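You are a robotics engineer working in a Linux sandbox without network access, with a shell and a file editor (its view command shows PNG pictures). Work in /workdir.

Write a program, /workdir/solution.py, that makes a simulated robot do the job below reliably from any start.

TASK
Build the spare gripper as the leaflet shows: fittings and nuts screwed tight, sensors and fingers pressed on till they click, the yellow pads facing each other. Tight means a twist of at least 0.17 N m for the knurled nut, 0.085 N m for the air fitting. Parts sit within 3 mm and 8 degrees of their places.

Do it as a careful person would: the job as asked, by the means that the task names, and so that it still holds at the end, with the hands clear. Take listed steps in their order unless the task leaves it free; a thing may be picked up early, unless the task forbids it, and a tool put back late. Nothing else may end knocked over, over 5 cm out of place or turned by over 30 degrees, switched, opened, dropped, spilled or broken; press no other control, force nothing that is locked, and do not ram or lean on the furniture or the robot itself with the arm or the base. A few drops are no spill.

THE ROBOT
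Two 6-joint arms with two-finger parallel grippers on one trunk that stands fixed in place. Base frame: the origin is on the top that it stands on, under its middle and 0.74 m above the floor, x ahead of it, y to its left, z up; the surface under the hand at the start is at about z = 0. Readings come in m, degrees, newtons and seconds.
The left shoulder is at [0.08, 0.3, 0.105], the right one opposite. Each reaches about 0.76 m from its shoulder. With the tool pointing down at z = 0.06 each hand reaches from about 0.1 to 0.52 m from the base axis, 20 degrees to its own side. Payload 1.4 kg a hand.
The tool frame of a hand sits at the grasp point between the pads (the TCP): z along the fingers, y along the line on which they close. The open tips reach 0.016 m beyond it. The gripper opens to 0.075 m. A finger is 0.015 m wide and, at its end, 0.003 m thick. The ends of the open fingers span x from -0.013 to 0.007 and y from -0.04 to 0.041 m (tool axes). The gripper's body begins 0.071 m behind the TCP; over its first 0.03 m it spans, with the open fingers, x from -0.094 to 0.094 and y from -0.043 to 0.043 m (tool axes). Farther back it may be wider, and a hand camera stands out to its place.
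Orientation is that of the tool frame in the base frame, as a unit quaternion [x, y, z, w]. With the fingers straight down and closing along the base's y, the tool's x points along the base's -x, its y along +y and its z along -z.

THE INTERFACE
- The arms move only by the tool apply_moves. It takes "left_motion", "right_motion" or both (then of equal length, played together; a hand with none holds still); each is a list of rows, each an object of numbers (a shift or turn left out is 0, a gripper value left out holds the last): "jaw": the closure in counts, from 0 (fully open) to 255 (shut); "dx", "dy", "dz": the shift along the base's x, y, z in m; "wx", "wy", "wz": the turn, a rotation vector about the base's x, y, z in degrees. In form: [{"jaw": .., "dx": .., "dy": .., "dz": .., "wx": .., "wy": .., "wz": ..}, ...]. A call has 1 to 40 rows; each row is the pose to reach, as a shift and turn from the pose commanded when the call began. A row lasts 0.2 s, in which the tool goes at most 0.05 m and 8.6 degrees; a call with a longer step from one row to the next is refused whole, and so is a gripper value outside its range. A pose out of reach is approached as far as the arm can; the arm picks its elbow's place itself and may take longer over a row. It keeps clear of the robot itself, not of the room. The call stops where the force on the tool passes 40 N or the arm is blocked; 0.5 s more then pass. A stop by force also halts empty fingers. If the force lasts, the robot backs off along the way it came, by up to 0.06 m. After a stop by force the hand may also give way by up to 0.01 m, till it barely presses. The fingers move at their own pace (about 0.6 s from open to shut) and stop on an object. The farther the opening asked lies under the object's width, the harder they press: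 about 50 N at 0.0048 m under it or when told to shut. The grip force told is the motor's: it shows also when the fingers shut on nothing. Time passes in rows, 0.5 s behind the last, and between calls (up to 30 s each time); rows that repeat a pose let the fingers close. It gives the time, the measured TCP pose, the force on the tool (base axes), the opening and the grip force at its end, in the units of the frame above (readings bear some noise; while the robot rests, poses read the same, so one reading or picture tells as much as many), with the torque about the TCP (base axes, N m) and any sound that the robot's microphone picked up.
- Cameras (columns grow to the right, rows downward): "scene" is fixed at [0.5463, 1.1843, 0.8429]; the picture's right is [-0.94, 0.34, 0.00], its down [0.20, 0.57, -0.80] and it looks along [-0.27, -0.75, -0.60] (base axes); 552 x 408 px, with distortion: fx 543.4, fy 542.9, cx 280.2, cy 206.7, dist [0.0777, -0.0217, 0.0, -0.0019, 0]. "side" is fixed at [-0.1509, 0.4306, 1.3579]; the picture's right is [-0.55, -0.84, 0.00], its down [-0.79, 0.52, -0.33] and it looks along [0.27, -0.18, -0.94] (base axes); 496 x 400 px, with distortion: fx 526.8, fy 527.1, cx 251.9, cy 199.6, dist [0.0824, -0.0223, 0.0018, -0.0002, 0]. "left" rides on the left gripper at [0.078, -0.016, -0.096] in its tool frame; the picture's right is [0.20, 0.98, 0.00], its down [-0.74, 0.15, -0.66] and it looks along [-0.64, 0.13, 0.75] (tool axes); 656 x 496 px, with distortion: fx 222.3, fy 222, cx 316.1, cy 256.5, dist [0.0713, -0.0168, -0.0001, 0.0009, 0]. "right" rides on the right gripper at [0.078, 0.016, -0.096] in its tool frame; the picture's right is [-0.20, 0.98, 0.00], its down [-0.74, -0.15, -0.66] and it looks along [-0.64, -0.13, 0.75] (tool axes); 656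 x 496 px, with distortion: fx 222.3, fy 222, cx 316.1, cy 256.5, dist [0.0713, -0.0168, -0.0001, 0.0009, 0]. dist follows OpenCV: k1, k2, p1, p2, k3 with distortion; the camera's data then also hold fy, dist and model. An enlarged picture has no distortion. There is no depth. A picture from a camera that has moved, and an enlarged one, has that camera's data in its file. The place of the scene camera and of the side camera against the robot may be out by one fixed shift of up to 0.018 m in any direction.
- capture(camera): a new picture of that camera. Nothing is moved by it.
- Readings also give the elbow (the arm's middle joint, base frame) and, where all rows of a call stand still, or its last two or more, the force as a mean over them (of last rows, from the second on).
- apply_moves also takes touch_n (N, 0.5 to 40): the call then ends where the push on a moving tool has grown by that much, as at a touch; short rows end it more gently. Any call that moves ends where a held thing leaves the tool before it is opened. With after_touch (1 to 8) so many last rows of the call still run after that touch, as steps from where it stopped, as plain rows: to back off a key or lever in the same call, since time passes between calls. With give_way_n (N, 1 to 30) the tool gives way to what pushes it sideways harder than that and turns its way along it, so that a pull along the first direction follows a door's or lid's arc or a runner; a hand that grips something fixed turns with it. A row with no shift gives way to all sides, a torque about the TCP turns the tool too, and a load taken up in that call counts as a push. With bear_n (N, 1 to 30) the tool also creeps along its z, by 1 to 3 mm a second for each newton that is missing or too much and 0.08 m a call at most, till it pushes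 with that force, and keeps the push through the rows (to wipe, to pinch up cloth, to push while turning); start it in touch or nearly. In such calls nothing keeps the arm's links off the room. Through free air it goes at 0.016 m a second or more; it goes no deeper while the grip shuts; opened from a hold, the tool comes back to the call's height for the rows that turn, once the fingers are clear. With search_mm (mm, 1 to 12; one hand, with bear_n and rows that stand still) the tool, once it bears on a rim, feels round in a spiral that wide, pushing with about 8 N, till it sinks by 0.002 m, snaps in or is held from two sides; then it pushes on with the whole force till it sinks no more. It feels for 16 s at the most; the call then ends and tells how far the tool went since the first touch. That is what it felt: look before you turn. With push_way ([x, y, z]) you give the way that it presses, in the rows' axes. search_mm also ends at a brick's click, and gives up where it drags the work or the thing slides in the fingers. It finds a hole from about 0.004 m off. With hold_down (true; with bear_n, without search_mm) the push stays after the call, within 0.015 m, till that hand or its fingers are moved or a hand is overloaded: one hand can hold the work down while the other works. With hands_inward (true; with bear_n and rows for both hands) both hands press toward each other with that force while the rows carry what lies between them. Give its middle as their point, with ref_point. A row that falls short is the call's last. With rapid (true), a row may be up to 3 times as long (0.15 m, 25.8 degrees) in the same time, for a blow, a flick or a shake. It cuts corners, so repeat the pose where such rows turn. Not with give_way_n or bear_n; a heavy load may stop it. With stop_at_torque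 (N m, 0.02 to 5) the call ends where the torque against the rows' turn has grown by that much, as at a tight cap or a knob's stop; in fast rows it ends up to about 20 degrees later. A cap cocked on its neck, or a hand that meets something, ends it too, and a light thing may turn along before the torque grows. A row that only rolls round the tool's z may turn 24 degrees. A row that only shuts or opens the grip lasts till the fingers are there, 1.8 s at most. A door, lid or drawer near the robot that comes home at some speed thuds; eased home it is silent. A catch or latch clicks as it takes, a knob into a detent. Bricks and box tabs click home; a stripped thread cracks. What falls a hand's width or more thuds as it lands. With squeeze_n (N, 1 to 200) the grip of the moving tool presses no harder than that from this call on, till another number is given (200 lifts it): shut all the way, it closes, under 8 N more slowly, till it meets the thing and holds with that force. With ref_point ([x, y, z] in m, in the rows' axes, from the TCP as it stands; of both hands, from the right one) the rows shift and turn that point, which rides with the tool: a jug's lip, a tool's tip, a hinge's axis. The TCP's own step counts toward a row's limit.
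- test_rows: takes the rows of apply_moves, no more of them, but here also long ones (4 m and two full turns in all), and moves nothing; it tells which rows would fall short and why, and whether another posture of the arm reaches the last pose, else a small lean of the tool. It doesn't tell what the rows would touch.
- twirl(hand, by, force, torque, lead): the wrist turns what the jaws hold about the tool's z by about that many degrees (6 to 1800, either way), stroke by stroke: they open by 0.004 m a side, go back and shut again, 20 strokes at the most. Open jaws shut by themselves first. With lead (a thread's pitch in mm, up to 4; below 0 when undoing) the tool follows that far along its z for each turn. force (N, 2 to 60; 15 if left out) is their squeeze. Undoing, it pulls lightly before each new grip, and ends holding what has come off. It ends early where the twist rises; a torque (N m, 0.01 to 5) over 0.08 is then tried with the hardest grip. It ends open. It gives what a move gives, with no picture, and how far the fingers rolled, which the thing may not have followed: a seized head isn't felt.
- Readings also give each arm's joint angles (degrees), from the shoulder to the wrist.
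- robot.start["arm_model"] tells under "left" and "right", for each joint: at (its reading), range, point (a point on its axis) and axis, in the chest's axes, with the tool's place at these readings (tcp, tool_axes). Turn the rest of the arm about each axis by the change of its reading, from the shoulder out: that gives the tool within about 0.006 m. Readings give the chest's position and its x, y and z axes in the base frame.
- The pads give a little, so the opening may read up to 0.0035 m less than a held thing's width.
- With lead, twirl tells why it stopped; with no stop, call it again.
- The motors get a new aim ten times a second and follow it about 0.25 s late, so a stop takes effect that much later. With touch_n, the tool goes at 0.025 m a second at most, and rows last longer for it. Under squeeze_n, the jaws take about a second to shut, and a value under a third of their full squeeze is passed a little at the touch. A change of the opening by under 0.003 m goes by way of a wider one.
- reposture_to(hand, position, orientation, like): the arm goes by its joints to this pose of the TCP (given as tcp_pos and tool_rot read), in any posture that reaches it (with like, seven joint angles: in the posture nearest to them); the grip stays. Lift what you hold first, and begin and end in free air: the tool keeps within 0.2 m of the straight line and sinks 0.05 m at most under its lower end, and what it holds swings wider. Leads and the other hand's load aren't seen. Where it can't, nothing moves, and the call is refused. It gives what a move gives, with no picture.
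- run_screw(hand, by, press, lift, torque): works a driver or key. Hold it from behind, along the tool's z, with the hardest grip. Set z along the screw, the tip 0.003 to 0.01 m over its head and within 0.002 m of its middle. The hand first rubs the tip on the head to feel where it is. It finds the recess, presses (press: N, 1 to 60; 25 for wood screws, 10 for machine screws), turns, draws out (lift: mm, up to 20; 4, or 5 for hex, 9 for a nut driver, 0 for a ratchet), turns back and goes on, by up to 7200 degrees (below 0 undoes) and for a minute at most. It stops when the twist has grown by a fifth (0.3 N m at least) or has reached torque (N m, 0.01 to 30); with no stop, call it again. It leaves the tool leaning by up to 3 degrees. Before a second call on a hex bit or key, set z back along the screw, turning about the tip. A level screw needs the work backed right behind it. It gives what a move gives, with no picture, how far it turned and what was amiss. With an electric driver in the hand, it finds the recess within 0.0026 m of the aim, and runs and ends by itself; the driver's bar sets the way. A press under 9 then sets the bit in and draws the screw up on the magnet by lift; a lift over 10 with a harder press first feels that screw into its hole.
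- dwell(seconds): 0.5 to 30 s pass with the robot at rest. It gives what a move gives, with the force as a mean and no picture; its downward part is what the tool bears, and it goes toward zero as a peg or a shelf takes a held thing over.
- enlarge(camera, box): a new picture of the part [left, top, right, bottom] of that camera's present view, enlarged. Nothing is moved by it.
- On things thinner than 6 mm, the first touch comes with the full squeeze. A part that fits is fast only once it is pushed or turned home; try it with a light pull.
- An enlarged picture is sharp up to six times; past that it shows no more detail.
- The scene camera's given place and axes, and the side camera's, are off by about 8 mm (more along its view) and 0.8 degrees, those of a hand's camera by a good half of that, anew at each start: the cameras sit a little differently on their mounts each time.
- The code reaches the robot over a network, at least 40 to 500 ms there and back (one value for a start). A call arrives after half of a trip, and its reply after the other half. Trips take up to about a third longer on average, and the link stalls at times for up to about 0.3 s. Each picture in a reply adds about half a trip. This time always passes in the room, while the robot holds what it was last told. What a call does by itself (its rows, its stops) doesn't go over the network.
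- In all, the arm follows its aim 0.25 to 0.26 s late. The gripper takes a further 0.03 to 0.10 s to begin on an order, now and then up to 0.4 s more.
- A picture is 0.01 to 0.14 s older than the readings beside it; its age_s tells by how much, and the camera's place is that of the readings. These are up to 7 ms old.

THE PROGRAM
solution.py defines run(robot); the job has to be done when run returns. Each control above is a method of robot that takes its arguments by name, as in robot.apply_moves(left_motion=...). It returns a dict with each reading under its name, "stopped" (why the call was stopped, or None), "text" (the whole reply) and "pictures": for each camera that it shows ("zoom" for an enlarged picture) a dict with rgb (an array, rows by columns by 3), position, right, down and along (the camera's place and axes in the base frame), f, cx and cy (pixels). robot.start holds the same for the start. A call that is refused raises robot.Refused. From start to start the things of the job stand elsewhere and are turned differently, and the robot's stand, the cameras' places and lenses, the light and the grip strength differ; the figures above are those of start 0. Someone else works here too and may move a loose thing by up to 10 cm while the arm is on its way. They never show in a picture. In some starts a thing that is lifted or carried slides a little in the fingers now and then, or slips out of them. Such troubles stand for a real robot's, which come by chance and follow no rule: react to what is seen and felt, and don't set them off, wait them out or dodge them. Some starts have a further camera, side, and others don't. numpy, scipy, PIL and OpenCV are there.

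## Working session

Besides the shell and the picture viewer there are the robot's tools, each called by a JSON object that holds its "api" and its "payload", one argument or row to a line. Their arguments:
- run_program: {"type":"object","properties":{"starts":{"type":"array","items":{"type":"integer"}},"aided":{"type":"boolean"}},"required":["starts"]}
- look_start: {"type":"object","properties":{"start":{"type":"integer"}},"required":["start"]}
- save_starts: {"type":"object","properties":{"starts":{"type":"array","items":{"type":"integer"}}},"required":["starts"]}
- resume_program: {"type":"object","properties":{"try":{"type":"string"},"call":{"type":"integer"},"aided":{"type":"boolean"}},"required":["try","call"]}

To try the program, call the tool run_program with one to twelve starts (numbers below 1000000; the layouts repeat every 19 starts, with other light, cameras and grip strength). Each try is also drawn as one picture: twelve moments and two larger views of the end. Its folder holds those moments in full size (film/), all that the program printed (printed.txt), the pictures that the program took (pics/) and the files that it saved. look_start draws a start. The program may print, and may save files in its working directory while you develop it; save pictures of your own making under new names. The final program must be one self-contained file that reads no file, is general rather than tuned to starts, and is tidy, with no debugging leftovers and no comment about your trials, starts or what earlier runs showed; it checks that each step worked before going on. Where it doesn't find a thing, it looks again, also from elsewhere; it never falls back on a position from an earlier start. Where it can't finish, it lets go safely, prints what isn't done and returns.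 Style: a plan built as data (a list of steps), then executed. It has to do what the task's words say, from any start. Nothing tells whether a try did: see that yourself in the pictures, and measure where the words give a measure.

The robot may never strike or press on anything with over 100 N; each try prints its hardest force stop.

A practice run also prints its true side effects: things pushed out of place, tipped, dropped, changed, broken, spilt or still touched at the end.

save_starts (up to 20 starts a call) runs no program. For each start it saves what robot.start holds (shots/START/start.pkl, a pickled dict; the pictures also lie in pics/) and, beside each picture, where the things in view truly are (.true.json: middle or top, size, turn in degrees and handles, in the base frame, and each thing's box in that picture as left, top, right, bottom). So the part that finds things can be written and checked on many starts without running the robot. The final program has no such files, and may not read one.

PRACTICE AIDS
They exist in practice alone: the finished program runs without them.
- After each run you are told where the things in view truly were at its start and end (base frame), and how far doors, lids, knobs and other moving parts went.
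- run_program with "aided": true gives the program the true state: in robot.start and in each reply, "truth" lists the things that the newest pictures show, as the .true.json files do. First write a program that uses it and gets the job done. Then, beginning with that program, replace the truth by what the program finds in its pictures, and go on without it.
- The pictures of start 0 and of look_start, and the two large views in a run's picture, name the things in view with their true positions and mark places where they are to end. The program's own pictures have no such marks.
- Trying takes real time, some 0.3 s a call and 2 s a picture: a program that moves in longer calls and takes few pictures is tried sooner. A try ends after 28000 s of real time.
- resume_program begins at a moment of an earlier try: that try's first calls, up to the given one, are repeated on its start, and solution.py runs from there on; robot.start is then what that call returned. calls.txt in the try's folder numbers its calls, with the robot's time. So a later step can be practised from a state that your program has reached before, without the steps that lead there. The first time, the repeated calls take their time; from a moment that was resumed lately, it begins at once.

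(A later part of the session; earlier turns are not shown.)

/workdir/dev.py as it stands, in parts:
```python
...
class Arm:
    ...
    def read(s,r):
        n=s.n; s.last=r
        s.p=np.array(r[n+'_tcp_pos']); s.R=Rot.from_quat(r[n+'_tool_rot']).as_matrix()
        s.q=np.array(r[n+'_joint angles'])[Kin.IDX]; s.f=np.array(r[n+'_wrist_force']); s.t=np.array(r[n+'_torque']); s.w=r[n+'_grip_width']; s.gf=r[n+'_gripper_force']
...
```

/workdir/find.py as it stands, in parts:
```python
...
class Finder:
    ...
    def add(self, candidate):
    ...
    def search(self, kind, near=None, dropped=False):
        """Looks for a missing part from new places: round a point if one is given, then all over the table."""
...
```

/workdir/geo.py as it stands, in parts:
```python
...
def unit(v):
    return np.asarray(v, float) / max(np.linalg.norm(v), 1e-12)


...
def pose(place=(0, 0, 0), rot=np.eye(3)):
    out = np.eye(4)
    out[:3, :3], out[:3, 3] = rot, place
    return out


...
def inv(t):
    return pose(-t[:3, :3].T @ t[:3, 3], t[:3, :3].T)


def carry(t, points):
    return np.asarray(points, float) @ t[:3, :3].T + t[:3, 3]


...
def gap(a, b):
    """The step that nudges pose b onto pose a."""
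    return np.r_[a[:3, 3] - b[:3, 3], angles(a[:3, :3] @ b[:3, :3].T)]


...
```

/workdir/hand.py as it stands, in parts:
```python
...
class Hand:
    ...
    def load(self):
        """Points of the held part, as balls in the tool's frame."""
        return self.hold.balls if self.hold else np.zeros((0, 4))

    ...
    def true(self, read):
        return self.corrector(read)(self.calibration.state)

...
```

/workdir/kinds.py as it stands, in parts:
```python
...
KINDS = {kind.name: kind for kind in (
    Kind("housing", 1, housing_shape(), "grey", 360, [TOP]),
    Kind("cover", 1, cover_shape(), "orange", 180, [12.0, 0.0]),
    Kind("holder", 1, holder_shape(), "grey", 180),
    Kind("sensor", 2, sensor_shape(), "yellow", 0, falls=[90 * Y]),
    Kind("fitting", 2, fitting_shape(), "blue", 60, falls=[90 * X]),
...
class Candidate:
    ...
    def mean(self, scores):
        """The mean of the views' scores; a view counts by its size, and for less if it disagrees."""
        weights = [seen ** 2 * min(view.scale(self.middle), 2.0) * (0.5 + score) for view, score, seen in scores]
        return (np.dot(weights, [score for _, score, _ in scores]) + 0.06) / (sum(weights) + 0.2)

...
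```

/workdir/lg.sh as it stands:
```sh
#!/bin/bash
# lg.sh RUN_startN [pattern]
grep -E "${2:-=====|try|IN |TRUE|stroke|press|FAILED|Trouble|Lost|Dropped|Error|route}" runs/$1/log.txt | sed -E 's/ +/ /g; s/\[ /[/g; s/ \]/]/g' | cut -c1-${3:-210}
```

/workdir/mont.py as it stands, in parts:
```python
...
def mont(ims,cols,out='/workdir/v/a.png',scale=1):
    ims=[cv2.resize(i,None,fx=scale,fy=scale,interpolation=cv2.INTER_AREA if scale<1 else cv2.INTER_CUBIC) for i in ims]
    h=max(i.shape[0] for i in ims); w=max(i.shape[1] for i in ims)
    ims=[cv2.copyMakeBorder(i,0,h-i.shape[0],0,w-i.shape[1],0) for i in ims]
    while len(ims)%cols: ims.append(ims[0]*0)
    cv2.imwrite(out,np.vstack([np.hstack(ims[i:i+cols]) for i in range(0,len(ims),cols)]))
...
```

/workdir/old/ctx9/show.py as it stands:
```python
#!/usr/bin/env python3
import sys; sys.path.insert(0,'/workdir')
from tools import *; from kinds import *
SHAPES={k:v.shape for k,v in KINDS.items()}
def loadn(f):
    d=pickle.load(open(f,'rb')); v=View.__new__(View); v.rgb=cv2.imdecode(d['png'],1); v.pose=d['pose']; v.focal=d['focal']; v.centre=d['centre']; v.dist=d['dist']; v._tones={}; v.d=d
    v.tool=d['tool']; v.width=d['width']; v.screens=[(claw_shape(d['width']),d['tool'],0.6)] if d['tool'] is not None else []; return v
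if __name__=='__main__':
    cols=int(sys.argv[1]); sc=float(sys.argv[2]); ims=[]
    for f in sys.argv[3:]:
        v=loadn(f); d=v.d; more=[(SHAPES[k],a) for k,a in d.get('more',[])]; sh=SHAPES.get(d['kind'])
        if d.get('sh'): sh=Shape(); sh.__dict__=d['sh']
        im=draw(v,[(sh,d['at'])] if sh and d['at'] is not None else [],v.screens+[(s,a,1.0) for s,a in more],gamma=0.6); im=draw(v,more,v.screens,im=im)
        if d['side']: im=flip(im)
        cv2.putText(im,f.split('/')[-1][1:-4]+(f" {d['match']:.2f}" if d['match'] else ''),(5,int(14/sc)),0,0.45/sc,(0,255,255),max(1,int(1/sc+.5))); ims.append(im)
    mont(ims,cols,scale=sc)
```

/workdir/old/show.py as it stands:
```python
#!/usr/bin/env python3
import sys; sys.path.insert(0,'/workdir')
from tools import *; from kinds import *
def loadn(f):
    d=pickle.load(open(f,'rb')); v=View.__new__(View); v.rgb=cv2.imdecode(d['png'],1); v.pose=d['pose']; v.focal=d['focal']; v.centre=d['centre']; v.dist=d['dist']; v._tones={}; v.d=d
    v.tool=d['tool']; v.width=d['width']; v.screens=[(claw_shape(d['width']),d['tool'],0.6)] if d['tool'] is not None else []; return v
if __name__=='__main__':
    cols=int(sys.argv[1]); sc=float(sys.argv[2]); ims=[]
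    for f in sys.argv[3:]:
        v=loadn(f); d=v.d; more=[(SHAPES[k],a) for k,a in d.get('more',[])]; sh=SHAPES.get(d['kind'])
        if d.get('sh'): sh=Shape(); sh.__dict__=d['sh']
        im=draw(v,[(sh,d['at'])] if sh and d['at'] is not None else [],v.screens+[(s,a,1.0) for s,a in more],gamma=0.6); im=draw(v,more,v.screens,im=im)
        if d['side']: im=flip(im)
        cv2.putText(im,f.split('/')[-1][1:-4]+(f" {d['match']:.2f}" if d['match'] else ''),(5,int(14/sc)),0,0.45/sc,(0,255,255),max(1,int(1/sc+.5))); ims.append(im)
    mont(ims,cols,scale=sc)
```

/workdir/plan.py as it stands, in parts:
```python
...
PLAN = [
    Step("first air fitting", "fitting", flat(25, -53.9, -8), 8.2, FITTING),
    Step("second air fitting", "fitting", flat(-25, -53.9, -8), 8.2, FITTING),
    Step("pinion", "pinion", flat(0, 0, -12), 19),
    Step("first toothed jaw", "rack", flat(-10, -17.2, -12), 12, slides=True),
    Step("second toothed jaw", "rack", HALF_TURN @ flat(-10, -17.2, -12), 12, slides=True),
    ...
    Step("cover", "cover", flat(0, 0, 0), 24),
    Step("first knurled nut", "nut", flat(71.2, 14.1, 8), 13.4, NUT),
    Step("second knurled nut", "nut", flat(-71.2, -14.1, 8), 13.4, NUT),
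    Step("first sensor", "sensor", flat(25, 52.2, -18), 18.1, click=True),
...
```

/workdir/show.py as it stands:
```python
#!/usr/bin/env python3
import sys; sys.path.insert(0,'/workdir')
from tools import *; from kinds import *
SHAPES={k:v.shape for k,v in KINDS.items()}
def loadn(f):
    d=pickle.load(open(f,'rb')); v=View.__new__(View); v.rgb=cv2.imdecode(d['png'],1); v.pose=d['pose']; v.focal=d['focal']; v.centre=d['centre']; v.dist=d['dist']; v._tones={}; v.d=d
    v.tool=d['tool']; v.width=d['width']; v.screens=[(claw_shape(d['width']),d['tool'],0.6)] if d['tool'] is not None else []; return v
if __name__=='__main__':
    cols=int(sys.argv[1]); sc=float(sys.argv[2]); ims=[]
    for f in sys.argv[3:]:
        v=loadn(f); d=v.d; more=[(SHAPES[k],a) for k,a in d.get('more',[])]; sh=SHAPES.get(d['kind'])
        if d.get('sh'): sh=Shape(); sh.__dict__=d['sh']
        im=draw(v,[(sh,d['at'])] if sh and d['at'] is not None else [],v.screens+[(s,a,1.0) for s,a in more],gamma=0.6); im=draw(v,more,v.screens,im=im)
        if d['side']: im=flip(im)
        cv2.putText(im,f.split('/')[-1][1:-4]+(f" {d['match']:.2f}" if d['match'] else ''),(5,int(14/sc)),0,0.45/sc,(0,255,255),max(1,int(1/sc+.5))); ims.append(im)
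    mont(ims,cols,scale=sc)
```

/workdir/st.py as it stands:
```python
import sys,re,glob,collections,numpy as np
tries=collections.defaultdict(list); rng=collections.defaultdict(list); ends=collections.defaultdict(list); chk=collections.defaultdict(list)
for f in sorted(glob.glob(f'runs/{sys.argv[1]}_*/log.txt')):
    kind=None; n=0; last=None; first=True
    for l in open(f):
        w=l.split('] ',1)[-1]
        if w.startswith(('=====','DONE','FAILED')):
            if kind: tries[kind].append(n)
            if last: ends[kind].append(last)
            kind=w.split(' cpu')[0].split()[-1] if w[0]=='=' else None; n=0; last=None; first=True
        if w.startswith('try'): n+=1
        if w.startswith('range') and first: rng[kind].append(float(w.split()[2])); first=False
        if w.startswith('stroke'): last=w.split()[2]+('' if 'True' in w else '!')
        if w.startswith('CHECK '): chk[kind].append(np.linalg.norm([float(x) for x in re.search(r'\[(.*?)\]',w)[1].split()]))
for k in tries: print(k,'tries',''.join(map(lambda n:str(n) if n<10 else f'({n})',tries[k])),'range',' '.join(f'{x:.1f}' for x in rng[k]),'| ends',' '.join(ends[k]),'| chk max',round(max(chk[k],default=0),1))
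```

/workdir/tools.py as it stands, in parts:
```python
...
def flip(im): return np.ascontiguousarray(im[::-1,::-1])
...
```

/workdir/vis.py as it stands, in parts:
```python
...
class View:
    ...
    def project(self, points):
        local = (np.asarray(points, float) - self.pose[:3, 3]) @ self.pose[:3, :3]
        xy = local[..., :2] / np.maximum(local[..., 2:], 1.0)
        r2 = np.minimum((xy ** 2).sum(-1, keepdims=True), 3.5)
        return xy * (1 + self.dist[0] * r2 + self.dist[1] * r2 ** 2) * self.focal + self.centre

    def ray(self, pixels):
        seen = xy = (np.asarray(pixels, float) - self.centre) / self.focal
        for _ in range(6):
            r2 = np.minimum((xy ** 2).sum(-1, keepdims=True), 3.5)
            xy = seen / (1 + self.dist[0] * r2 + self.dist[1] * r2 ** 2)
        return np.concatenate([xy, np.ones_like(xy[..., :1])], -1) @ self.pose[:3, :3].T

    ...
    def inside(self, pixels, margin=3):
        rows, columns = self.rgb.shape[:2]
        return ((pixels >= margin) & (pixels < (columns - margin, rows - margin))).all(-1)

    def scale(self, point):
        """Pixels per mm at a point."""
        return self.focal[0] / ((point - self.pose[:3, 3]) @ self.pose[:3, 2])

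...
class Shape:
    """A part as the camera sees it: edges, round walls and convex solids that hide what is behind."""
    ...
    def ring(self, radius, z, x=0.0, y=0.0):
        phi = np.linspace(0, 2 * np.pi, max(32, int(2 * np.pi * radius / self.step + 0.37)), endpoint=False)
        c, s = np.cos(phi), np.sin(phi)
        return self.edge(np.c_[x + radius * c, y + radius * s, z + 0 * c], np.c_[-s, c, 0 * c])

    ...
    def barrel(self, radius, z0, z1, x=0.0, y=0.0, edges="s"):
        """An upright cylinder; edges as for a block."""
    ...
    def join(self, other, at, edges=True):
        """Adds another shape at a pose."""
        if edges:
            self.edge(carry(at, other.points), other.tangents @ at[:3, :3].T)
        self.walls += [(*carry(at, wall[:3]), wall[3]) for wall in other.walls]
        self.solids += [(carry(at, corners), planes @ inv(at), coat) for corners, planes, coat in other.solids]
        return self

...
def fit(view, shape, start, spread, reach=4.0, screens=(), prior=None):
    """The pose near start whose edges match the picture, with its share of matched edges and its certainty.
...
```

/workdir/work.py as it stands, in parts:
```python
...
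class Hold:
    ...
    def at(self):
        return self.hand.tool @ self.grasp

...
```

View /workdir/v/a.png

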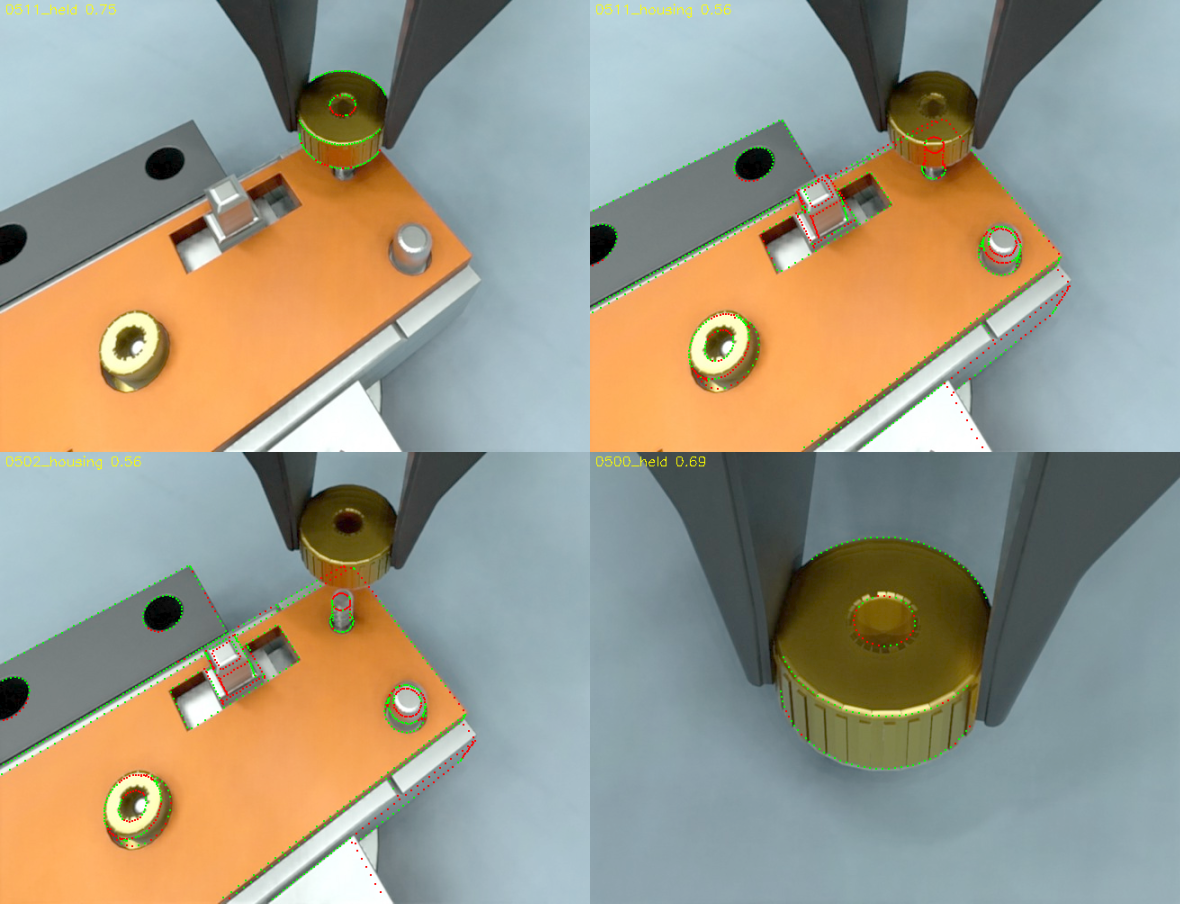

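```bash
cd /workdir && cat tools.py | head -40; cat > t50.py <<'EOF'
import re,glob
from show import *
ims=[]
for s in (101,102,103,104,105,106,107,108,110):
    L=open(f'runs/027_start{s}/log.txt').read()
    for name,k in (('first knurled',1),('second knurled',-1)):
        part=L[L.index('===== '+name):]; part=part[:part.index('range nut')]
        n=[int(m) for m in re.findall(r'\[(\d+) \d+s\] housing',part)][-2]
        v=loadn(f'runs/027_start{s}/n{n:04d}_housing.pkl'); at=v.d['at']
        tries=len(re.findall(r'\] try',L[L.index('===== '+name):].split('stroke')[0]))
        c=v.project(carry(at,(k*71.2,k*14.1,15))); sc=v.scale(at[:3,3]); h=int(14*sc); Z_=240/(2*h)
        M=np.array([[Z_,0,120-Z_*c[0]],[0,Z_,120-Z_*c[1]]]); im=cv2.warpAffine(v.rgb,M,(240,240),flags=cv2.INTER_CUBIC)
        im=(255*(im/255.)**0.7).astype(np.uint8)
        for r,z,col in ((2.7,21.35,(255,0,0)),(3.6,8,(0,255,0))):
            ph=np.linspace(0,6.283,24); p=v.project(carry(at,np.c_[k*71.2+r*np.cos(ph),k*14.1+r*np.sin(ph),z+0*ph]))@M[:,:2].T+M[:,2]
            for q in p: cv2.circle(im,tuple(int(round(x)) for x in q),1,col,-1)
        im=flip(im); cv2.putText(im,f'{s} {k} tries {tries}',(3,14),0,0.5,(0,0,255),1); ims.append(im)
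mont(ims,6,scale=1)
EOF
OMP_NUM_THREADS=1 python3 t50.py
```

```text
import pickle,glob,time
from vis import *
from mont import mont
np.set_printoptions(precision=2,suppress=True,linewidth=200)
def load(f):
    p=pickle.load(open(f if f.endswith('.pkl') else f+'.pkl','rb')); v=View(p); v.meta=p; return v
def draw(view,items,screens=(),scale=1,gamma=0.7,im=None):
    if im is None:
        im=(255*(view.rgb[:,:,::-1]/255.)**gamma).astype(np.uint8); im=cv2.resize(im,None,fx=scale,fy=scale,interpolation=cv2.INTER_CUBIC)
    for sh,at in items:
        e=Edges(view,sh,at,4,screens)
        if len(e.points)==0: continue
        for p,s in zip(e.pixels,e.support(at)):
            u,v=((p+0.5)*scale-0.5).round().astype(int); im[max(v,0):v+2,max(u,0):u+2]=(0,255,0) if s>0.4 else (0,0,255)
    return im
def flip(im): return np.ascontiguousarray(im[::-1,::-1])
def refine(make,P,free,views,poses,spread,screens=None,iters=(3,2,1.5,1,1),fixpose=False):
    """joint fit of dimensions P[free] and per-view poses"""
    P=dict(P); poses=list(poses); pri=list(poses); P0=dict(P)
    for w in iters:
        sh=make(P); alts=[make({**P,k:P[k]+1e-3}) for k in free]; n=len(free)
        H=np.zeros((n+6*len(views),)*2); g=np.zeros(len(H))
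        for i,(v,at) in enumerate(zip(views,poses)):
            e=Edges(v,sh,at,3*w+2,screens[i] if screens else ()); eye=carry(inv(at),v.pose[:3,3]); base=e.offset(at)
            J=np.zeros((len(base),len(H)))
            for j,a in enumerate(alts):
                pts=a.outline(eye)[0]
                if len(pts)==len(e.keep): J[:,j]=((v.project(carry(at,pts[e.keep]))-e.pixels)*e.normals).sum(1)/1e-3
            J[:,n+6*i:n+6*i+6]=np.array([e.offset(nudge(at,0.01*d))-base for d in np.eye(6)]).T/0.01
            goal,wt=e.pull(base,w); wt=wt/(w*w+1); H+=J.T@(J*wt[:,None]); g+=J.T@(wt*goal)
            S=np.diag(1/np.array(spread,float)**2); H[n+6*i:n+6*i+6,n+6*i:n+6*i+6]+=S; g[n+6*i:n+6*i+6]-=S@gap(at,pri[i])
        H[:n,:n]+=np.eye(n)*0.5; g[:n]-=0.5*np.array([P[k]-P0[k] for k in free])
        d=np.linalg.solve(H,g)
        for j,k in enumerate(free): P[k]+=d[j]
        poses=[nudge(at,d[n+6*i:n+6*i+6]) for i,at in enumerate(poses)]
    sd=np.sqrt(np.diag(np.linalg.inv(H)))
    print(' '.join(f'{k}={P[k]:.2f}±{sd[j]:.2f}' for j,k in enumerate(free)))
    return P,poses
```

View /workdir/v/a.png

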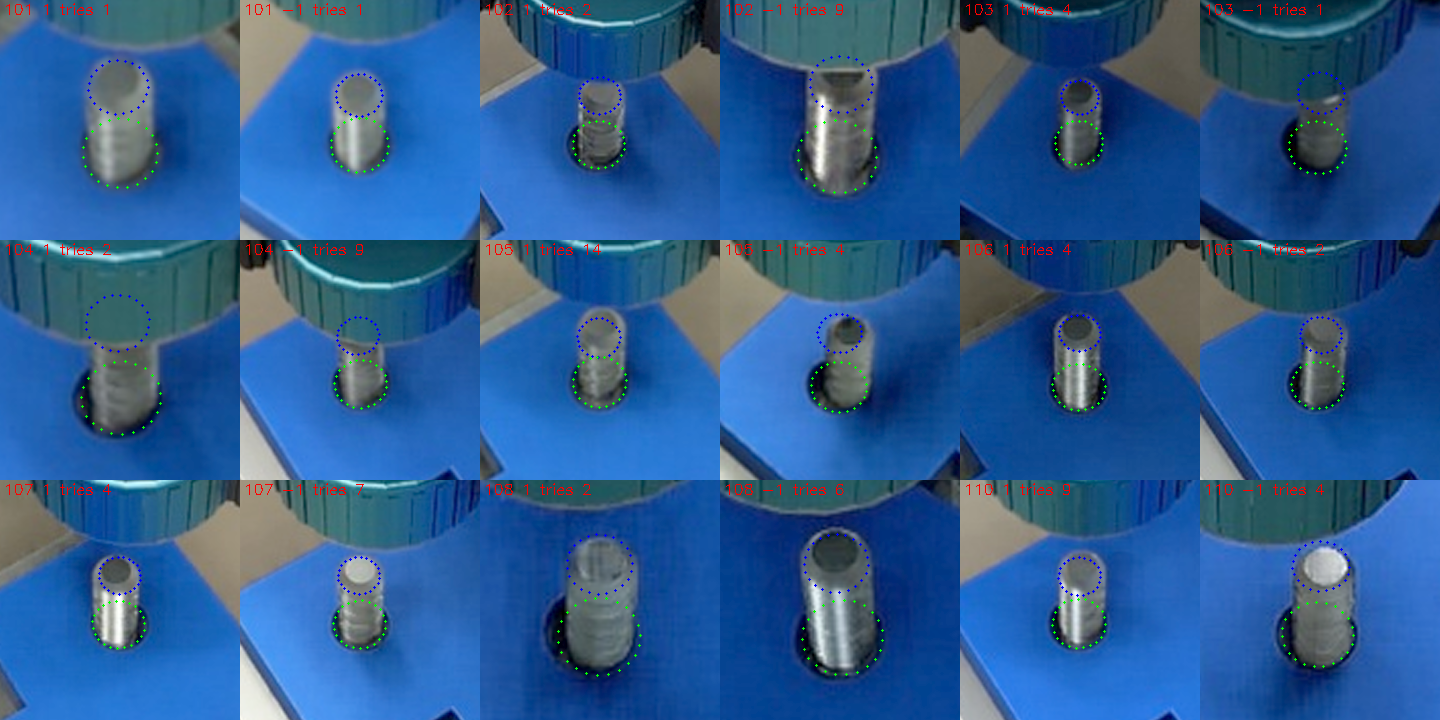

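```bash
cd /workdir && cat > t51.py <<'EOF'
import re,glob
from show import *
def stud(k): return Shape(0.5).barrel(2.95,8,21,k*71.2,k*14.1,'s').ring(2.95,21,k*71.2,k*14.1).ring(2.0,22,k*71.2,k*14.1)
R=[]
for s in (101,102,103,104,105,106,107,108,110):
    L=open(f'runs/027_start{s}/log.txt').read()
    for name,k in (('first knurled',1),('second knurled',-1)):
        whole=L[L.index('===== '+name):].split('stroke')[0]; part=whole[:whole.index('range nut')]
        n=[int(m) for m in re.findall(r'\[(\d+) \d+s\] housing',part)][-2]
        v=loadn(f'runs/027_start{s}/n{n:04d}_housing.pkl'); at=v.d['at']; h=loadn(f'runs/027_start{s}/n{n:04d}_held.pkl').d['at']
        tr=re.findall(r'\] try.*end \[([^\]]*)\]',whole); end=np.array(tr[-1].split(),float); rg=float(re.findall(r'range nut (\S+)',whole)[-1])
        c=pose(carry(at,(k*71.2,k*14.1,20)),at[:3,:3]); sh=Shape().join(stud(k),pose((-k*71.2,-k*14.1,-20)))
        g,m,_=fit(v,sh,c,(1,1,.01,.01,.01,.01),1.5,v.screens+[(SHAPES['nut'],h,1.0)])
        off=gap(inv(at)@g,inv(at)@c)[:2]; ray=(at[:3,:3].T@(c[:3,3]-v.pose[:3,3])); d=unit(ray[:2]); e=np.array([-d[1],d[0]])
        print(s,k,'tries',len(tr),'m %.2f'%m,'stud(along,across)',np.array([off@d,off@e]),'end',np.array([end[:2]@d,end[:2]@e,end[2]]),'tilt',np.array([end[3:5]@d,end[3:5]@e]),'range',rg,'slope %.2f'%(np.linalg.norm(ray[:2])/-ray[2]))
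        R.append([off@d,off@e,end[:2]@d,end[:2]@e,rg,end[2]])
R=np.array(R); print(R.mean(0),R.std(0)); print('resid',(R[:,2:4]-R[:,:2]).mean(0),(R[:,2:4]-R[:,:2]).std(0)); print(np.corrcoef(R.T).round(2))
EOF
OMP_NUM_THREADS=1 python3 t51.py
```

```text
101 1 tries 1 m 0.60 stud(along,across) [ 0.43 -0.03] end [-0.33  0.13  6.51] tilt [0.6  0.91] range -0.13 slope 0.52
101 -1 tries 1 m 0.64 stud(along,across) [0.54 0.09] end [0.86 0.88 6.75] tilt [-0.15  0.95] range 0.17 slope 0.50
102 1 tries 2 m 0.67 stud(along,across) [ 0.42 -0.28] end [ 0.66 -0.78  5.22] tilt [1.27 0.38] range 1.71 slope 0.57
102 -1 tries 9 m 0.77 stud(along,across) [-0.28 -0.06] end [1.79 0.09 5.22] tilt [0.58 1.77] range 1.48 slope 0.55
103 1 tries 4 m 0.68 stud(along,across) [ 0.6 -0.2] end [1.7  1.   4.22] tilt [0.16 0.97] range -0.28 slope 0.57
103 -1 tries 1 m 0.87 stud(along,across) [ 0.03 -0.39] end [ 0.43 -0.36  5.53] tilt [1.2  0.69] range -1.42 slope 0.57
104 1 tries 2 m 0.88 stud(along,across) [-0.25 -0.42] end [ 1.84 -0.58  4.97] tilt [-0.1  -0.12] range 0.07 slope 0.57
104 -1 tries 9 m 0.81 stud(along,across) [-0.05 -0.38] end [1.07 0.08 6.28] tilt [1.29 0.44] range -0.35 slope 0.55
105 1 tries 14 m 0.61 stud(along,across) [ 0.55 -0.29] end [ 2.17 -1.24  6.05] tilt [1.09 1.21] range -0.65 slope 0.48
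105 -1 tries 4 m 0.67 stud(along,across) [-0.28 -1.24] end [ 1.15 -0.67  5.38] tilt [4.42 0.18] range 0.64 slope 0.58
106 1 tries 4 m 0.80 stud(along,across) [0.48 0.34] end [ 1.68 -0.87  4.91] tilt [-0.24 -0.68] range 0.61 slope 0.64
106 -1 tries 2 m 0.70 stud(along,across) [ 0.56 -0.7 ] end [0.6  0.05 5.17] tilt [ 1.52 -0.18] range 0.29 slope 0.59
107 1 tries 4 m 0.79 stud(along,across) [0.45 0.51] end [0.01 0.94 4.57] tilt [0.18 0.94] range -0.47 slope 0.57
107 -1 tries 7 m 0.75 stud(along,across) [ 0.52 -0.26] end [2.28 0.99 5.98] tilt [1.39 0.48] range -0.73 slope 0.56
108 1 tries 2 m 0.69 stud(along,across) [-0.11 -0.16] end [ 0.14 -0.46  6.03] tilt [0.97 0.18] range -0.51 slope 0.52
108 -1 tries 6 m 0.82 stud(along,across) [ 0.82 -0.05] end [ 1.23 -1.29  8.27] tilt [-0.61  0.34] range 0.16 slope 0.55
110 1 tries 9 m 0.73 stud(along,across) [ 1.34 -0.34] end [ 1.45 -0.73  7.88] tilt [0.32 0.27] range 0.01 slope 0.52
110 -1 tries 4 m 0.74 stud(along,across) [-0.45 -0.42] end [ 0.16 -1.52  5.6 ] tilt [ 0.71 -0.02] range -0.15 slope 0.58
[ 0.3  -0.24  1.05 -0.24  0.03  5.81] [0.45 0.37 0.76 0.79 0.73 1.03]
resid [ 0.75 -0.  ] [0.81 0.77]
[[ 1.    0.32  0.18  0.15 -0.07  0.46]
 [ 0.32  1.   -0.11  0.29 -0.05  0.  ]
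 [ 0.18 -0.11  1.   -0.01  0.11 -0.01]
 [ 0.15  0.29 -0.01  1.   -0.18 -0.3 ]
 [-0.07 -0.05  0.11 -0.18  1.   -0.12]
 [ 0.46  0.   -0.01 -0.3  -0.12  1.  ]]
```

```bash
cd /workdir && python3 - <<'EOF'
import json,glob
f=sorted(glob.glob('shots/0/**/*side*.true.json',recursive=True))[0]
d=json.load(open(f)); T=d if isinstance(d,list) else d.get('things',d)
seen=set()
for t in T:
    if t['name'] not in seen: seen.add(t['name']); print(t['name'],t.get('size'),t.get('foot_top_z'))
EOF
cat > t52.py <<'EOF'
import re,glob,sys
from show import *
from plan import PLAN
R={}
for d in sorted(glob.glob('runs/%s_start*'%sys.argv[1])):
    L=open(d+'/log.txt').read()
    for step in PLAN:
        if '===== '+step.name not in L: continue
        whole=L[L.index('===== '+step.name)+6:].split('=====')[0]
        c=re.findall(r'\[(\d+) \d+s\] CHECK',whole)
        if not c: continue
        n=int(c[-1]); v=loadn(f'{d}/n{n:04d}_housing.pkl'); H=v.d['at']; P=loadn(f'{d}/n{n:04d}_check.pkl').d['at']
        off=gap(inv(H)@P,step.site)[:3]; ray=unit(step.site[:3,3]+KINDS[step.kind].middle*(0,0,1)-carry(inv(H),v.pose[:3,3])); e=unit(np.cross(Z,ray)); up=np.cross(ray,e); a=unit(ray*(1,1,0))
        tr=re.findall(r'\] try.*end \[([^\]]*)\]',whole); end=np.array(tr[-1].split(),float)
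        R.setdefault(step.kind,[]).append([off@up,off@e,off@ray,end[:3]@a,end[:3]@e,end[2],len(tr)])
for k,r in R.items(): r=np.array(r); print(k,len(r),'check up,across,ray',np.median(r[:,:3],0),r[:,:3].std(0),'| end along,across,z,tries',r[:,3:].mean(0),r[:,3:].std(0))
EOF
OMP_NUM_THREADS=1 python3 t52.py 027; python3 st.py 027 | cut -c1-220
```

```text
gripper housing [0.17, 0.133, 0.06] [0.0, 0.06]
pinion [0.02, 0.02, 0.026] [0.0, 0.026]
gripper cover [0.17, 0.056, 0.008] [0.012, 0.02]
toothed jaw [0.076, 0.014, 0.036] [0.0, 0.036]
dowel pin [0.01, 0.01, 0.028] [0.0, 0.028]
gripper finger [0.021, 0.037, 0.068] [0.0, 0.068]
knurled nut [0.024, 0.024, 0.018] [0.0, 0.018]
air fitting [0.021, 0.018, 0.036] [0.0, 0.036]
jaw sensor [0.016, 0.016, 0.047] [0.0, 0.047]
cover rest [0.13, 0.068, 0.012] [0.0, 0.012]
fitting 20 check up,across,ray [0.06 0.04 0.57] [0.33 0.36 0.77] | end along,across,z,tries [-0.12  0.16  4.13  1.4 ] [0.52 0.51 0.31 0.8 ]
pinion 10 check up,across,ray [-0.02 -0.07 -1.83] [0.2  0.3  1.18] | end along,across,z,tries [ 0.83  0.25 -1.01  2.2 ] [0.8  0.52 0.27 1.78]
rack 20 check up,across,ray [-0.18  0.27 -0.35] [0.71 0.54 0.7 ] | end along,across,z,tries [-0.    0.23 -0.53  1.  ] [0.84 0.83 1.03 0.  ]
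dowel 19 check up,across,ray [-0.08  0.07 -0.81] [0.48 0.31 1.63] | end along,across,z,tries [ 0.72  0.19 -0.29  1.32] [0.39 0.68 0.42 0.65]
cover 9 check up,across,ray [-0.16 -0.26  0.11] [0.35 0.3  0.27] | end along,across,z,tries [ 0.09 -0.33  0.07  1.  ] [0.48 0.45 0.42 0.  ]
nut 18 check up,across,ray [0.23 0.01 1.86] [0.24 0.39 0.75] | end along,across,z,tries [0.92 0.25 5.81 4.72] [0.77 0.92 1.03 3.51]
sensor 18 check up,across,ray [ 1.03  0.05 -1.33] [0.36 0.19 1.02] | end along,across,z,tries [0.64 0.02 0.94 1.94] [0.76 0.52 1.36 1.51]
finger 18 check up,across,ray [-0.58  0.1   1.4 ] [0.66 0.26 0.89] | end along,across,z,tries [0.23 0.15 2.07 1.22] [0.8  0.5  2.73 0.53]
fitting tries 32111411111112111121 range -1.9 -2.4 -0.9 -1.3 0.0 -1.3 -1.3 -2.1 -0.9 -1.9 -2.5 -1.3 -1.3 -1.2 -1.2 -1.4 -2.0 -1.6 -0.3 -1.5 | ends 1072 1080 1074 1072 1075 1130 1073 1073 1055 1075 1075 1075 1078 1077 107
pinion tries 2121371131 range -0.1 0.3 -0.0 0.8 1.8 1.4 1.3 1.5 0.9 -1.4 | ends  | chk max 0.7
jaw tries 11111111111111111111 range -0.4 -0.5 -0.2 -0.4 0.1 -0.3 1.1 -1.0 0.5 -0.5 2.9 -0.4 -1.4 -0.4 -1.1 -0.6 -0.1 -1.0 1.4 -1.2 | ends  | chk max 1.8
pin tries 10111111311121111312 range -1.1 -0.6 -0.9 -0.1 -0.0 -0.3 -0.5 -0.9 -0.4 -1.9 -1.1 -1.4 0.2 -0.2 -0.1 -1.0 -0.1 -0.8 0.2 | ends  | chk max 1.1
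cover tries 111111111 range  | ends  | chk max 0.8
nut tries 11294129(14)442472694 range -0.1 0.2 1.7 1.4 -0.3 -1.4 0.1 -0.2 -0.6 0.6 0.6 0.3 -0.5 -0.8 -0.5 -0.0 1.0 -0.1 | ends 2184 2184 2176 2176 2209 2182 2191 2196 2179 2185 2177 2183 2188 2198 2182 2193 2196 2182 | c
sensor tries 117121123312121114 range 1.5 -1.6 1.3 1.0 -0.9 -0.9 -0.9 0.3 -5.7 -1.3 -0.3 -3.7 -0.1 0.3 -0.3 -2.2 -0.3 0.1 | ends  | chk max 1.7
finger tries 112112111113111111 range -0.8 -1.9 -2.1 -0.2 -1.2 -1.5 -0.3 0.4 -2.1 -1.8 -2.4 -2.0 -1.8 -1.4 -0.8 -1.4 -1.5 0.4 | ends  | chk max 1.9
```

```bash
cd /workdir && cat > vd.py <<'EOF'
import re,glob,sys,numpy as np
np.set_printoptions(precision=1,suppress=True,linewidth=200)
for d in sorted(glob.glob('runs/%s_start*'%sys.argv[1])):
    try: L=open(d+'/log.txt').read()
    except OSError: continue
    m=re.search(r'VERDICT (.*)',L)
    if not m: print(d,'no verdict'); continue
    V=np.array([[float(x) for x in s.replace(',',' ').split()] for s in re.findall(r'\[([^\]]*)\]',m.group(1))])
    c=V[[0,1,2,5,6,8,9,10,11]].mean(0)
    print(d[5:],'common',c[:2],'racks',V[3:5,0]-c[0],'fingers',V[12:,0]-c[0],'cover',V[7,:2]-c[:2],'z',V[:,2].astype(int))
EOF
python3 vd.py 027; ./lg.sh 027_start102 "." 200 | awk '/===== second finger/,0' | grep -vE "travel|see|route|grasp" | tail -22 | cut -c1-150
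```

```text
runs/027_start100 no verdict
027_start101 common [-0.  -0.5] racks [-0.9 -0.2] fingers [-0.7 -0.2] cover [0.5 0.2] z [0 0 0 0 0 0 0 0 0 0 0 0 0 0]
027_start102 common [-0.4  0.3] racks [-0.9 -1.8] fingers [-1.4 -2.3] cover [-1.3  0.4] z [0 0 0 0 0 0 0 0 0 0 0 0 0 0]
027_start103 common [-0.1 -0.6] racks [ 0.5 -1.2] fingers [ 1.  -1.7] cover [-0.5 -0.6] z [0 0 0 0 0 0 0 0 0 0 0 0 0 0]
027_start104 common [-0.2 -0.5] racks [ 1.3 -0.4] fingers [ 1.5 -0.6] cover [-0.1 -0. ] z [0 0 0 0 0 0 0 0 0 0 0 0 0 0]
027_start105 common [-0.1  0.3] racks [-1.5 -2.2] fingers [-1.7 -2.4] cover [-0.6 -0.9] z [0 0 0 0 0 0 0 0 0 0 0 0 0 0]
027_start106 common [ 0.2 -0.5] racks [ 0.9 -0.8] fingers [ 0.6 -1.5] cover [-0.1 -1. ] z [0 0 0 0 0 0 0 0 0 0 0 0 0 0]
027_start107 common [-0.3 -0.5] racks [-0.1  0.5] fingers [0.1 0.3] cover [ 0.7 -0. ] z [0 0 0 0 0 0 0 0 0 0 0 0 0 0]
027_start108 common [ 0.1 -0.4] racks [-1.1 -1.7] fingers [-0.4 -2.3] cover [-0.7  0.1] z [0 0 0 0 0 0 0 0 0 0 0 0 0 0]
027_start110 common [-0.2 -0.2] racks [-1.4 -1.6] fingers [-0.7 -1.6] cover [-0.6  0.7] z [0 0 0 0 0 0 0 0 0 0 0 0 0 0]
[1163 1787s] ===== second finger cpu 208
[1170 1801s] gripped p [428.9 552.36 38.79] lag [0. -0. -0.5] f [-0.6 -0.7 0.] tq [0. -0.01 -0.02] w 20.2 g 59 
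[1173 1804s] held 0.71 news [-0.84 -0.27 0.77 0.15 -0.6 -0.16] surprise 2.0 taken [-0.62 -0.25 0.34 0.09 -0.57 -0.15]
[1175 1809s] housing [0.34 -0.41 -0.29 0.07 -0.61 -0.26] 0.63
[1175 1809s] held 0.81 news [-0.91 -0.27 0.87 0.12 -0.64 -0.01] surprise 2.0 taken [-0.6 -0.25 0.31 0.04 -0.54 0.05]
[1179 1814s] housing [0.11 -0.59 -0.16 0.07 0.02 -0.17] 0.63
[1179 1814s] held 0.74 news [-1. -0.26 0.94 0.08 -0.85 -0.09] surprise 2.5 taken [-0.69 -0.24 0.36 -0. -0.8 -0.05]
[1182 1819s] try 0 settled [-0.06 -0.21 -0.5] landed [0.25 -0.35 6.99] end [0.49 -0.07 0.34 -0. -0.59 -0.16] f [1.5 -0.6 1.6] 
[1183 1822s] press 8 [4.4 -1.3 7.7] heard: snap
[1184 1822s] housing [0.07 0.42 -0.62 -0.05 0.12 0.03] 0.66
[1184 1822s] held 0.73 news [-0.71 -0.28 0.61 0.1 -0.62 -0.29] surprise 1.7 taken [-0.53 -0.23 0.27 0.01 -0.57 -0.26]
[1184 1822s] range finger -0.22 [0.31 -0.35 -0.22]
[1184 1822s] centre 0.19 TRUE [-2.8 -0.2 0.] yaw 0 tilt 1 H [0.305, 0.173] 5.0
[1189 1828s] housing [-0.36 1.15 -0.37 0.24 0.2 0.06] 0.62
[1189 1828s] CHECK finger [-0.67 -0.19 -0.18] 0.8 TRUE [-2.7 0.8 0.] yaw 0 tilt 0 H [0.305, 0.173] 5.0
[1190 1834s] DONE cpu 215
[1191 1834s] VERDICT fit,[-0.4,,0.1,,0.,]y94t0 fit,[-0.5,,0.4,,0.,]y32t0 pin,[-0.7,,0.6,,0.,]y140t0 rac,[-1.3,,0.6,,0.,]y0t0 rac,[-2.2,,0.7,,0.,]y0t0 
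```

```bash
cd /workdir && cat > t53.py <<'EOF'
import re,glob,sys
from show import *
from plan import PLAN
def firm(upto):
    s=Shape().join(SHAPES['housing'],pose())
    for st in PLAN[:upto]:
        sh=SHAPES[st.kind]
        if st.kind in('cover','rack','finger','fitting'):
            w=len(s.walls); s.join(sh,st.site,edges=False)
        else: s.join(sh,st.site)
    return s
for s in (101,102,103,104,105,106,107,108,110):
    d=f'runs/027_start{s}'; L=open(d+'/log.txt').read(); out=[]
    for i in (8,9,10,11,12,13):
        whole=L[L.index('===== '+PLAN[i].name)+6:].split('=====')[0]; ns=[int(m) for m in re.findall(r'\[(\d+) \d+s\] housing',whole)]
        sh=firm(i); r=[]
        for n in ns[:2]+ns[-2:]:
            v=loadn(f'{d}/n{n:04d}_housing.pkl'); at=v.d['at']; scr=list(v.screens)
            f=f'{d}/n{n:04d}_held.pkl'
            scr.append((SHAPES[PLAN[i].kind],loadn(f).d['at'] if glob.glob(f) else at@PLAN[i].site,1.5))
            g,m,_=fit(v,sh,at,(1,1,.01,.01,.01,.7),1.2,scr); e=gap(inv(g)@at,pose()); r.append([e[0],e[1],e[5],m])
        r=np.array(r); out.append(f'{r.mean(0)[:3].round(1)}±{r[:,:2].std(0).max():.1f}')
    print(s,' '.join(out).replace('  ',' ').replace('[ ','['),'m %.2f'%r[:,3].mean())
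EOF
OMP_NUM_THREADS=1 python3 t53.py
```

```text
101 [-0.1 0.1 0. ]±0.1 [-0. -0. -0.]±0.1 [0. -0.1 0. ]±0.1 [0. 0.1 0.1]±0.0 [-0.  0.1 0.1]±0.0 [0.  0.1 -0.1]±0.1 m 0.56
102 [-0.2 0.1 0. ]±0.1 [-0.  0.1 0. ]±0.1 [-0.3 0.2 -0.1]±0.1 [-0.2 0.1 -0. ]±0.1 [-0.1 0.1 -0. ]±0.0 [-0.1 0. -0. ]±0.2 m 0.63
103 [-0.1 0. -0. ]±0.1 [-0.3 -0. -0.2]±0.1 [-0.1 0. -0.1]±0.0 [-0.1 0. -0. ]±0.1 [-0.1 -0.1 -0. ]±0.1 [-0.1 -0. -0.1]±0.1 m 0.69
104 [-0. -0. -0.1]±0.0 [-0. -0.5 -0.2]±0.2 [-0.1 -0.2 0. ]±0.1 [0. -0.1 0. ]±0.0 [0. -0. -0.]±0.0 [-0. -0.1 -0. ]±0.0 m 0.63
105 [-0.2 -0.3 -0. ]±0.3 [-0.3 -0.2 -0.2]±0.2 [-0. -0.2 0. ]±0.1 [-0.1 -0. -0. ]±0.0 [-0. -0. 0.]±0.0 [-0.2 -0. -0.2]±0.2 m 0.58
106 [0. -0.1 -0.1]±0.1 [0. -0.2 -0.1]±0.1 [-0. -0.1 0.1]±0.0 [0. -0.2 0.1]±0.1 [0.1 -0.1 0. ]±0.1 [-0. -0.1 -0. ]±0.1 m 0.64
107 [0.1 -0.2 -0.1]±0.1 [0.1 -0.3 -0.1]±0.1 [-0.1 -0. -0. ]±0.0 [-0. -0.1 -0. ]±0.0 [0. -0. 0.]±0.0 [-0.1 -0. -0.1]±0.1 m 0.66
108 [-0.1 -0.1 0. ]±0.0 [-0.1 -0.1 -0.1]±0.0 [-0. -0.1 -0. ]±0.0 [-0.1 -0. -0. ]±0.0 [-0.1 -0.  0. ]±0.0 [-0.2 0. -0.2]±0.0 m 0.53
110 [-0.1 0.5 -0.1]±0.5 [-0.1 0.4 0. ]±0.3 [-0.1 0.1 -0.1]±0.1 [-0.1 0.1 -0.1]±0.2 [-0.  0.1 -0. ]±0.0 [0. 0.1 0. ]±0.1 m 0.58
```

```bash
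cd /workdir && cat > t54.py <<'EOF'
import re,glob,sys
from show import *
from plan import PLAN
R={}
for d in sorted(glob.glob('runs/%s_start*'%sys.argv[1])):
    L=open(d+'/log.txt').read(); m=re.search(r'VERDICT (.*)',L)
    if not m: continue
    V=np.array([[float(x) for x in s.replace(',',' ').split()] for s in re.findall(r'\[([^\]]*)\]',m.group(1))]); c=V[[0,1,2,5,6,8,9,10,11]].mean(0)
    for i in (3,4,12,13):
        step=PLAN[i]; whole=L[L.index('===== '+step.name)+6:].split('=====')[0]; sg=1 if i in(3,12) else -1
        for tag,pat in (('centre',r'\[(\d+) \d+s\] centre (\S+) TRUE \[\s*(\S+)'),('check',r'\[(\d+) \d+s\] CHECK \w+ \[\s*(\S+).*TRUE \[\s*(\S+)')):
            rows=[]
            for n,e,t in re.findall(pat,whole):
                v=loadn(f'{d}/n{int(n):04d}_housing.pkl'); H=v.d['at']; ray=unit((step.site[:3,3]-carry(inv(H),v.pose[:3,3]))*(1,1,0))
                rows.append([float(t)-c[0]-float(e),ray[0],sg,1])
            R.setdefault((step.kind,tag),[]).append(np.mean(rows,0))
for k,r in R.items():
    r=np.array(r); w=np.linalg.lstsq(r[:,1:],r[:,0],rcond=None)[0]; print(k,'true-est = rayx,sign,const',w,'resid %.2f'%(r[:,0]-r[:,1:]@w).std(),'raw %.2f'%np.sqrt((r[:,0]**2).mean()),'rayx',r[:,1].round(1))
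EOF
OMP_NUM_THREADS=1 python3 t54.py 027; ./show.py 3 0.7 runs/027_start102/n1184_held.pkl runs/027_start102/n1189_check.pkl runs/027_start102/n1189_housing.pkl
```

```text
('rack', 'centre') true-est = rayx,sign,const [-0.69  0.34 -0.34] resid 0.80 raw 1.16 rayx [ 0.5 -0.1  0.4 -0.1  1.   1.  -0.9  1.   0.1  1.   1.  -0.4  1.  -0.4  0.2  1.   1.   1. ]
('rack', 'check') true-est = rayx,sign,const [-0.15  0.22 -0.04] resid 0.53 raw 0.59 rayx [ 0.5 -0.1  0.4 -0.2  1.   0.9 -0.9  1.   0.1  1.   1.  -0.4  1.  -0.4  0.1  1.   1.   1. ]
('finger', 'centre') true-est = rayx,sign,const [-0.36  0.23 -0.52] resid 1.01 raw 1.29 rayx [-1.  -1.   1.   1.  -1.   0.9 -0.9  0.9  1.   1.  -0.8  1.   1.  -0.   1.   1.   1.   1. ]
('finger', 'check') true-est = rayx,sign,const [-0.41  0.54 -0.18] resid 0.41 raw 0.89 rayx [-1.  -1.   1.   1.  -1.   0.9 -0.9  0.9  1.   1.  -0.6  1.   1.  -0.   1.   1.   1.   1. ]
```

View /workdir/v/a.png

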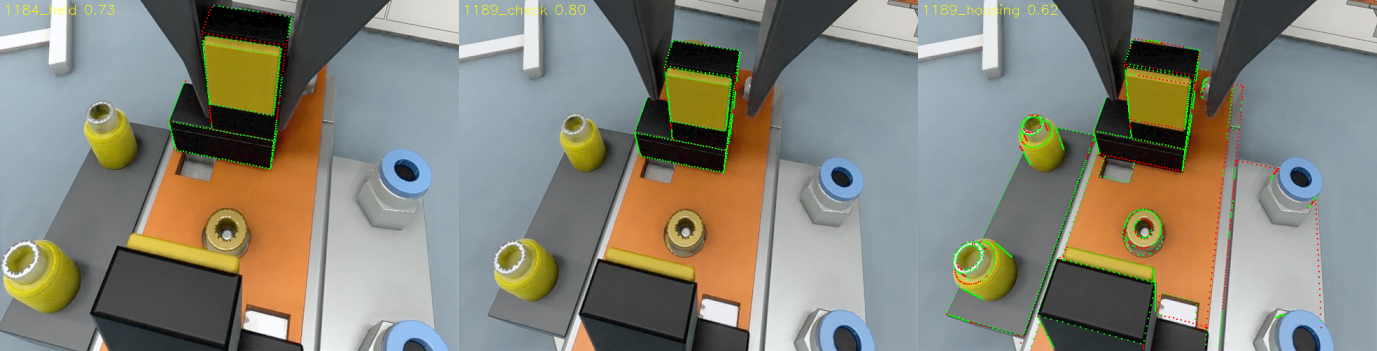

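```bash
cd /workdir && ./lg.sh 027_start100 "found|=====|TROUB|FAIL|see dowel" 130 | grep -vE "found (fit|nut|sens|fing|rack|cover|pin)" | tail -32; cat > t55.py <<'EOF'
import glob
from show import *
ims=[];P=np.array([489,-106,20.])
for f in sorted(glob.glob('runs/027_start100/n*_over.pkl')):
    v=loadn(f); c=v.project(P)
    if not v.inside(c,10) or v.scale(P)<=0: continue
    sc=v.scale(P); Z_=170/(110*sc); M=np.array([[Z_,0,85-Z_*c[0]],[0,Z_,85-Z_*c[1]]]); im=flip(cv2.warpAffine(v.rgb[:,:,::-1].copy(),M,(170,170),flags=cv2.INTER_CUBIC))
    cv2.putText(im,f[-13:-9]+' %.1f'%sc,(3,14),0,0.45,(0,0,255),1); ims.append(im)
print(len(ims)); mont(ims[:24],8,scale=1)
EOF
OMP_NUM_THREADS=1 python3 t55.py
```

```text
[38 51s] found holder 0 [435.29 -107.17 13.] 73 0.82 
[38 51s] found housing 0 [379.64 203.23 34.98] 72 0.58 true [1.4 -2.2] yaw 72.0 tilt 0
[38 51s] found dowel 0 [396.83 20.02 14.] 0 0.52 true [0.2 -2.] yaw 152.0 tilt 0
[38 51s] ===== first air fitting cpu 51
[135 223s] ===== second air fitting cpu 60
[241 373s] ===== pinion cpu 70
[283 418s] ===== first toothed jaw cpu 74
[316 457s] ===== second toothed jaw cpu 78
[348 493s] ===== first dowel pin cpu 82
[350 502s] see dowel [0.53 0.26 -1.56 -0.48 -0.35 0.04] 0.49 0.6
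[353 504s] see dowel [-0.41 -0.87 -1.49 -0.46 -0.33 0.22] 0.41 0.5
[377 537s] ===== second dowel pin cpu 93
[465 727s] FAILED the dowel can't be found ['steps:2098', 'carry_out:2011', 'mount:1984', 'fetch:1791', 'require:1409', 'search:14
16
```

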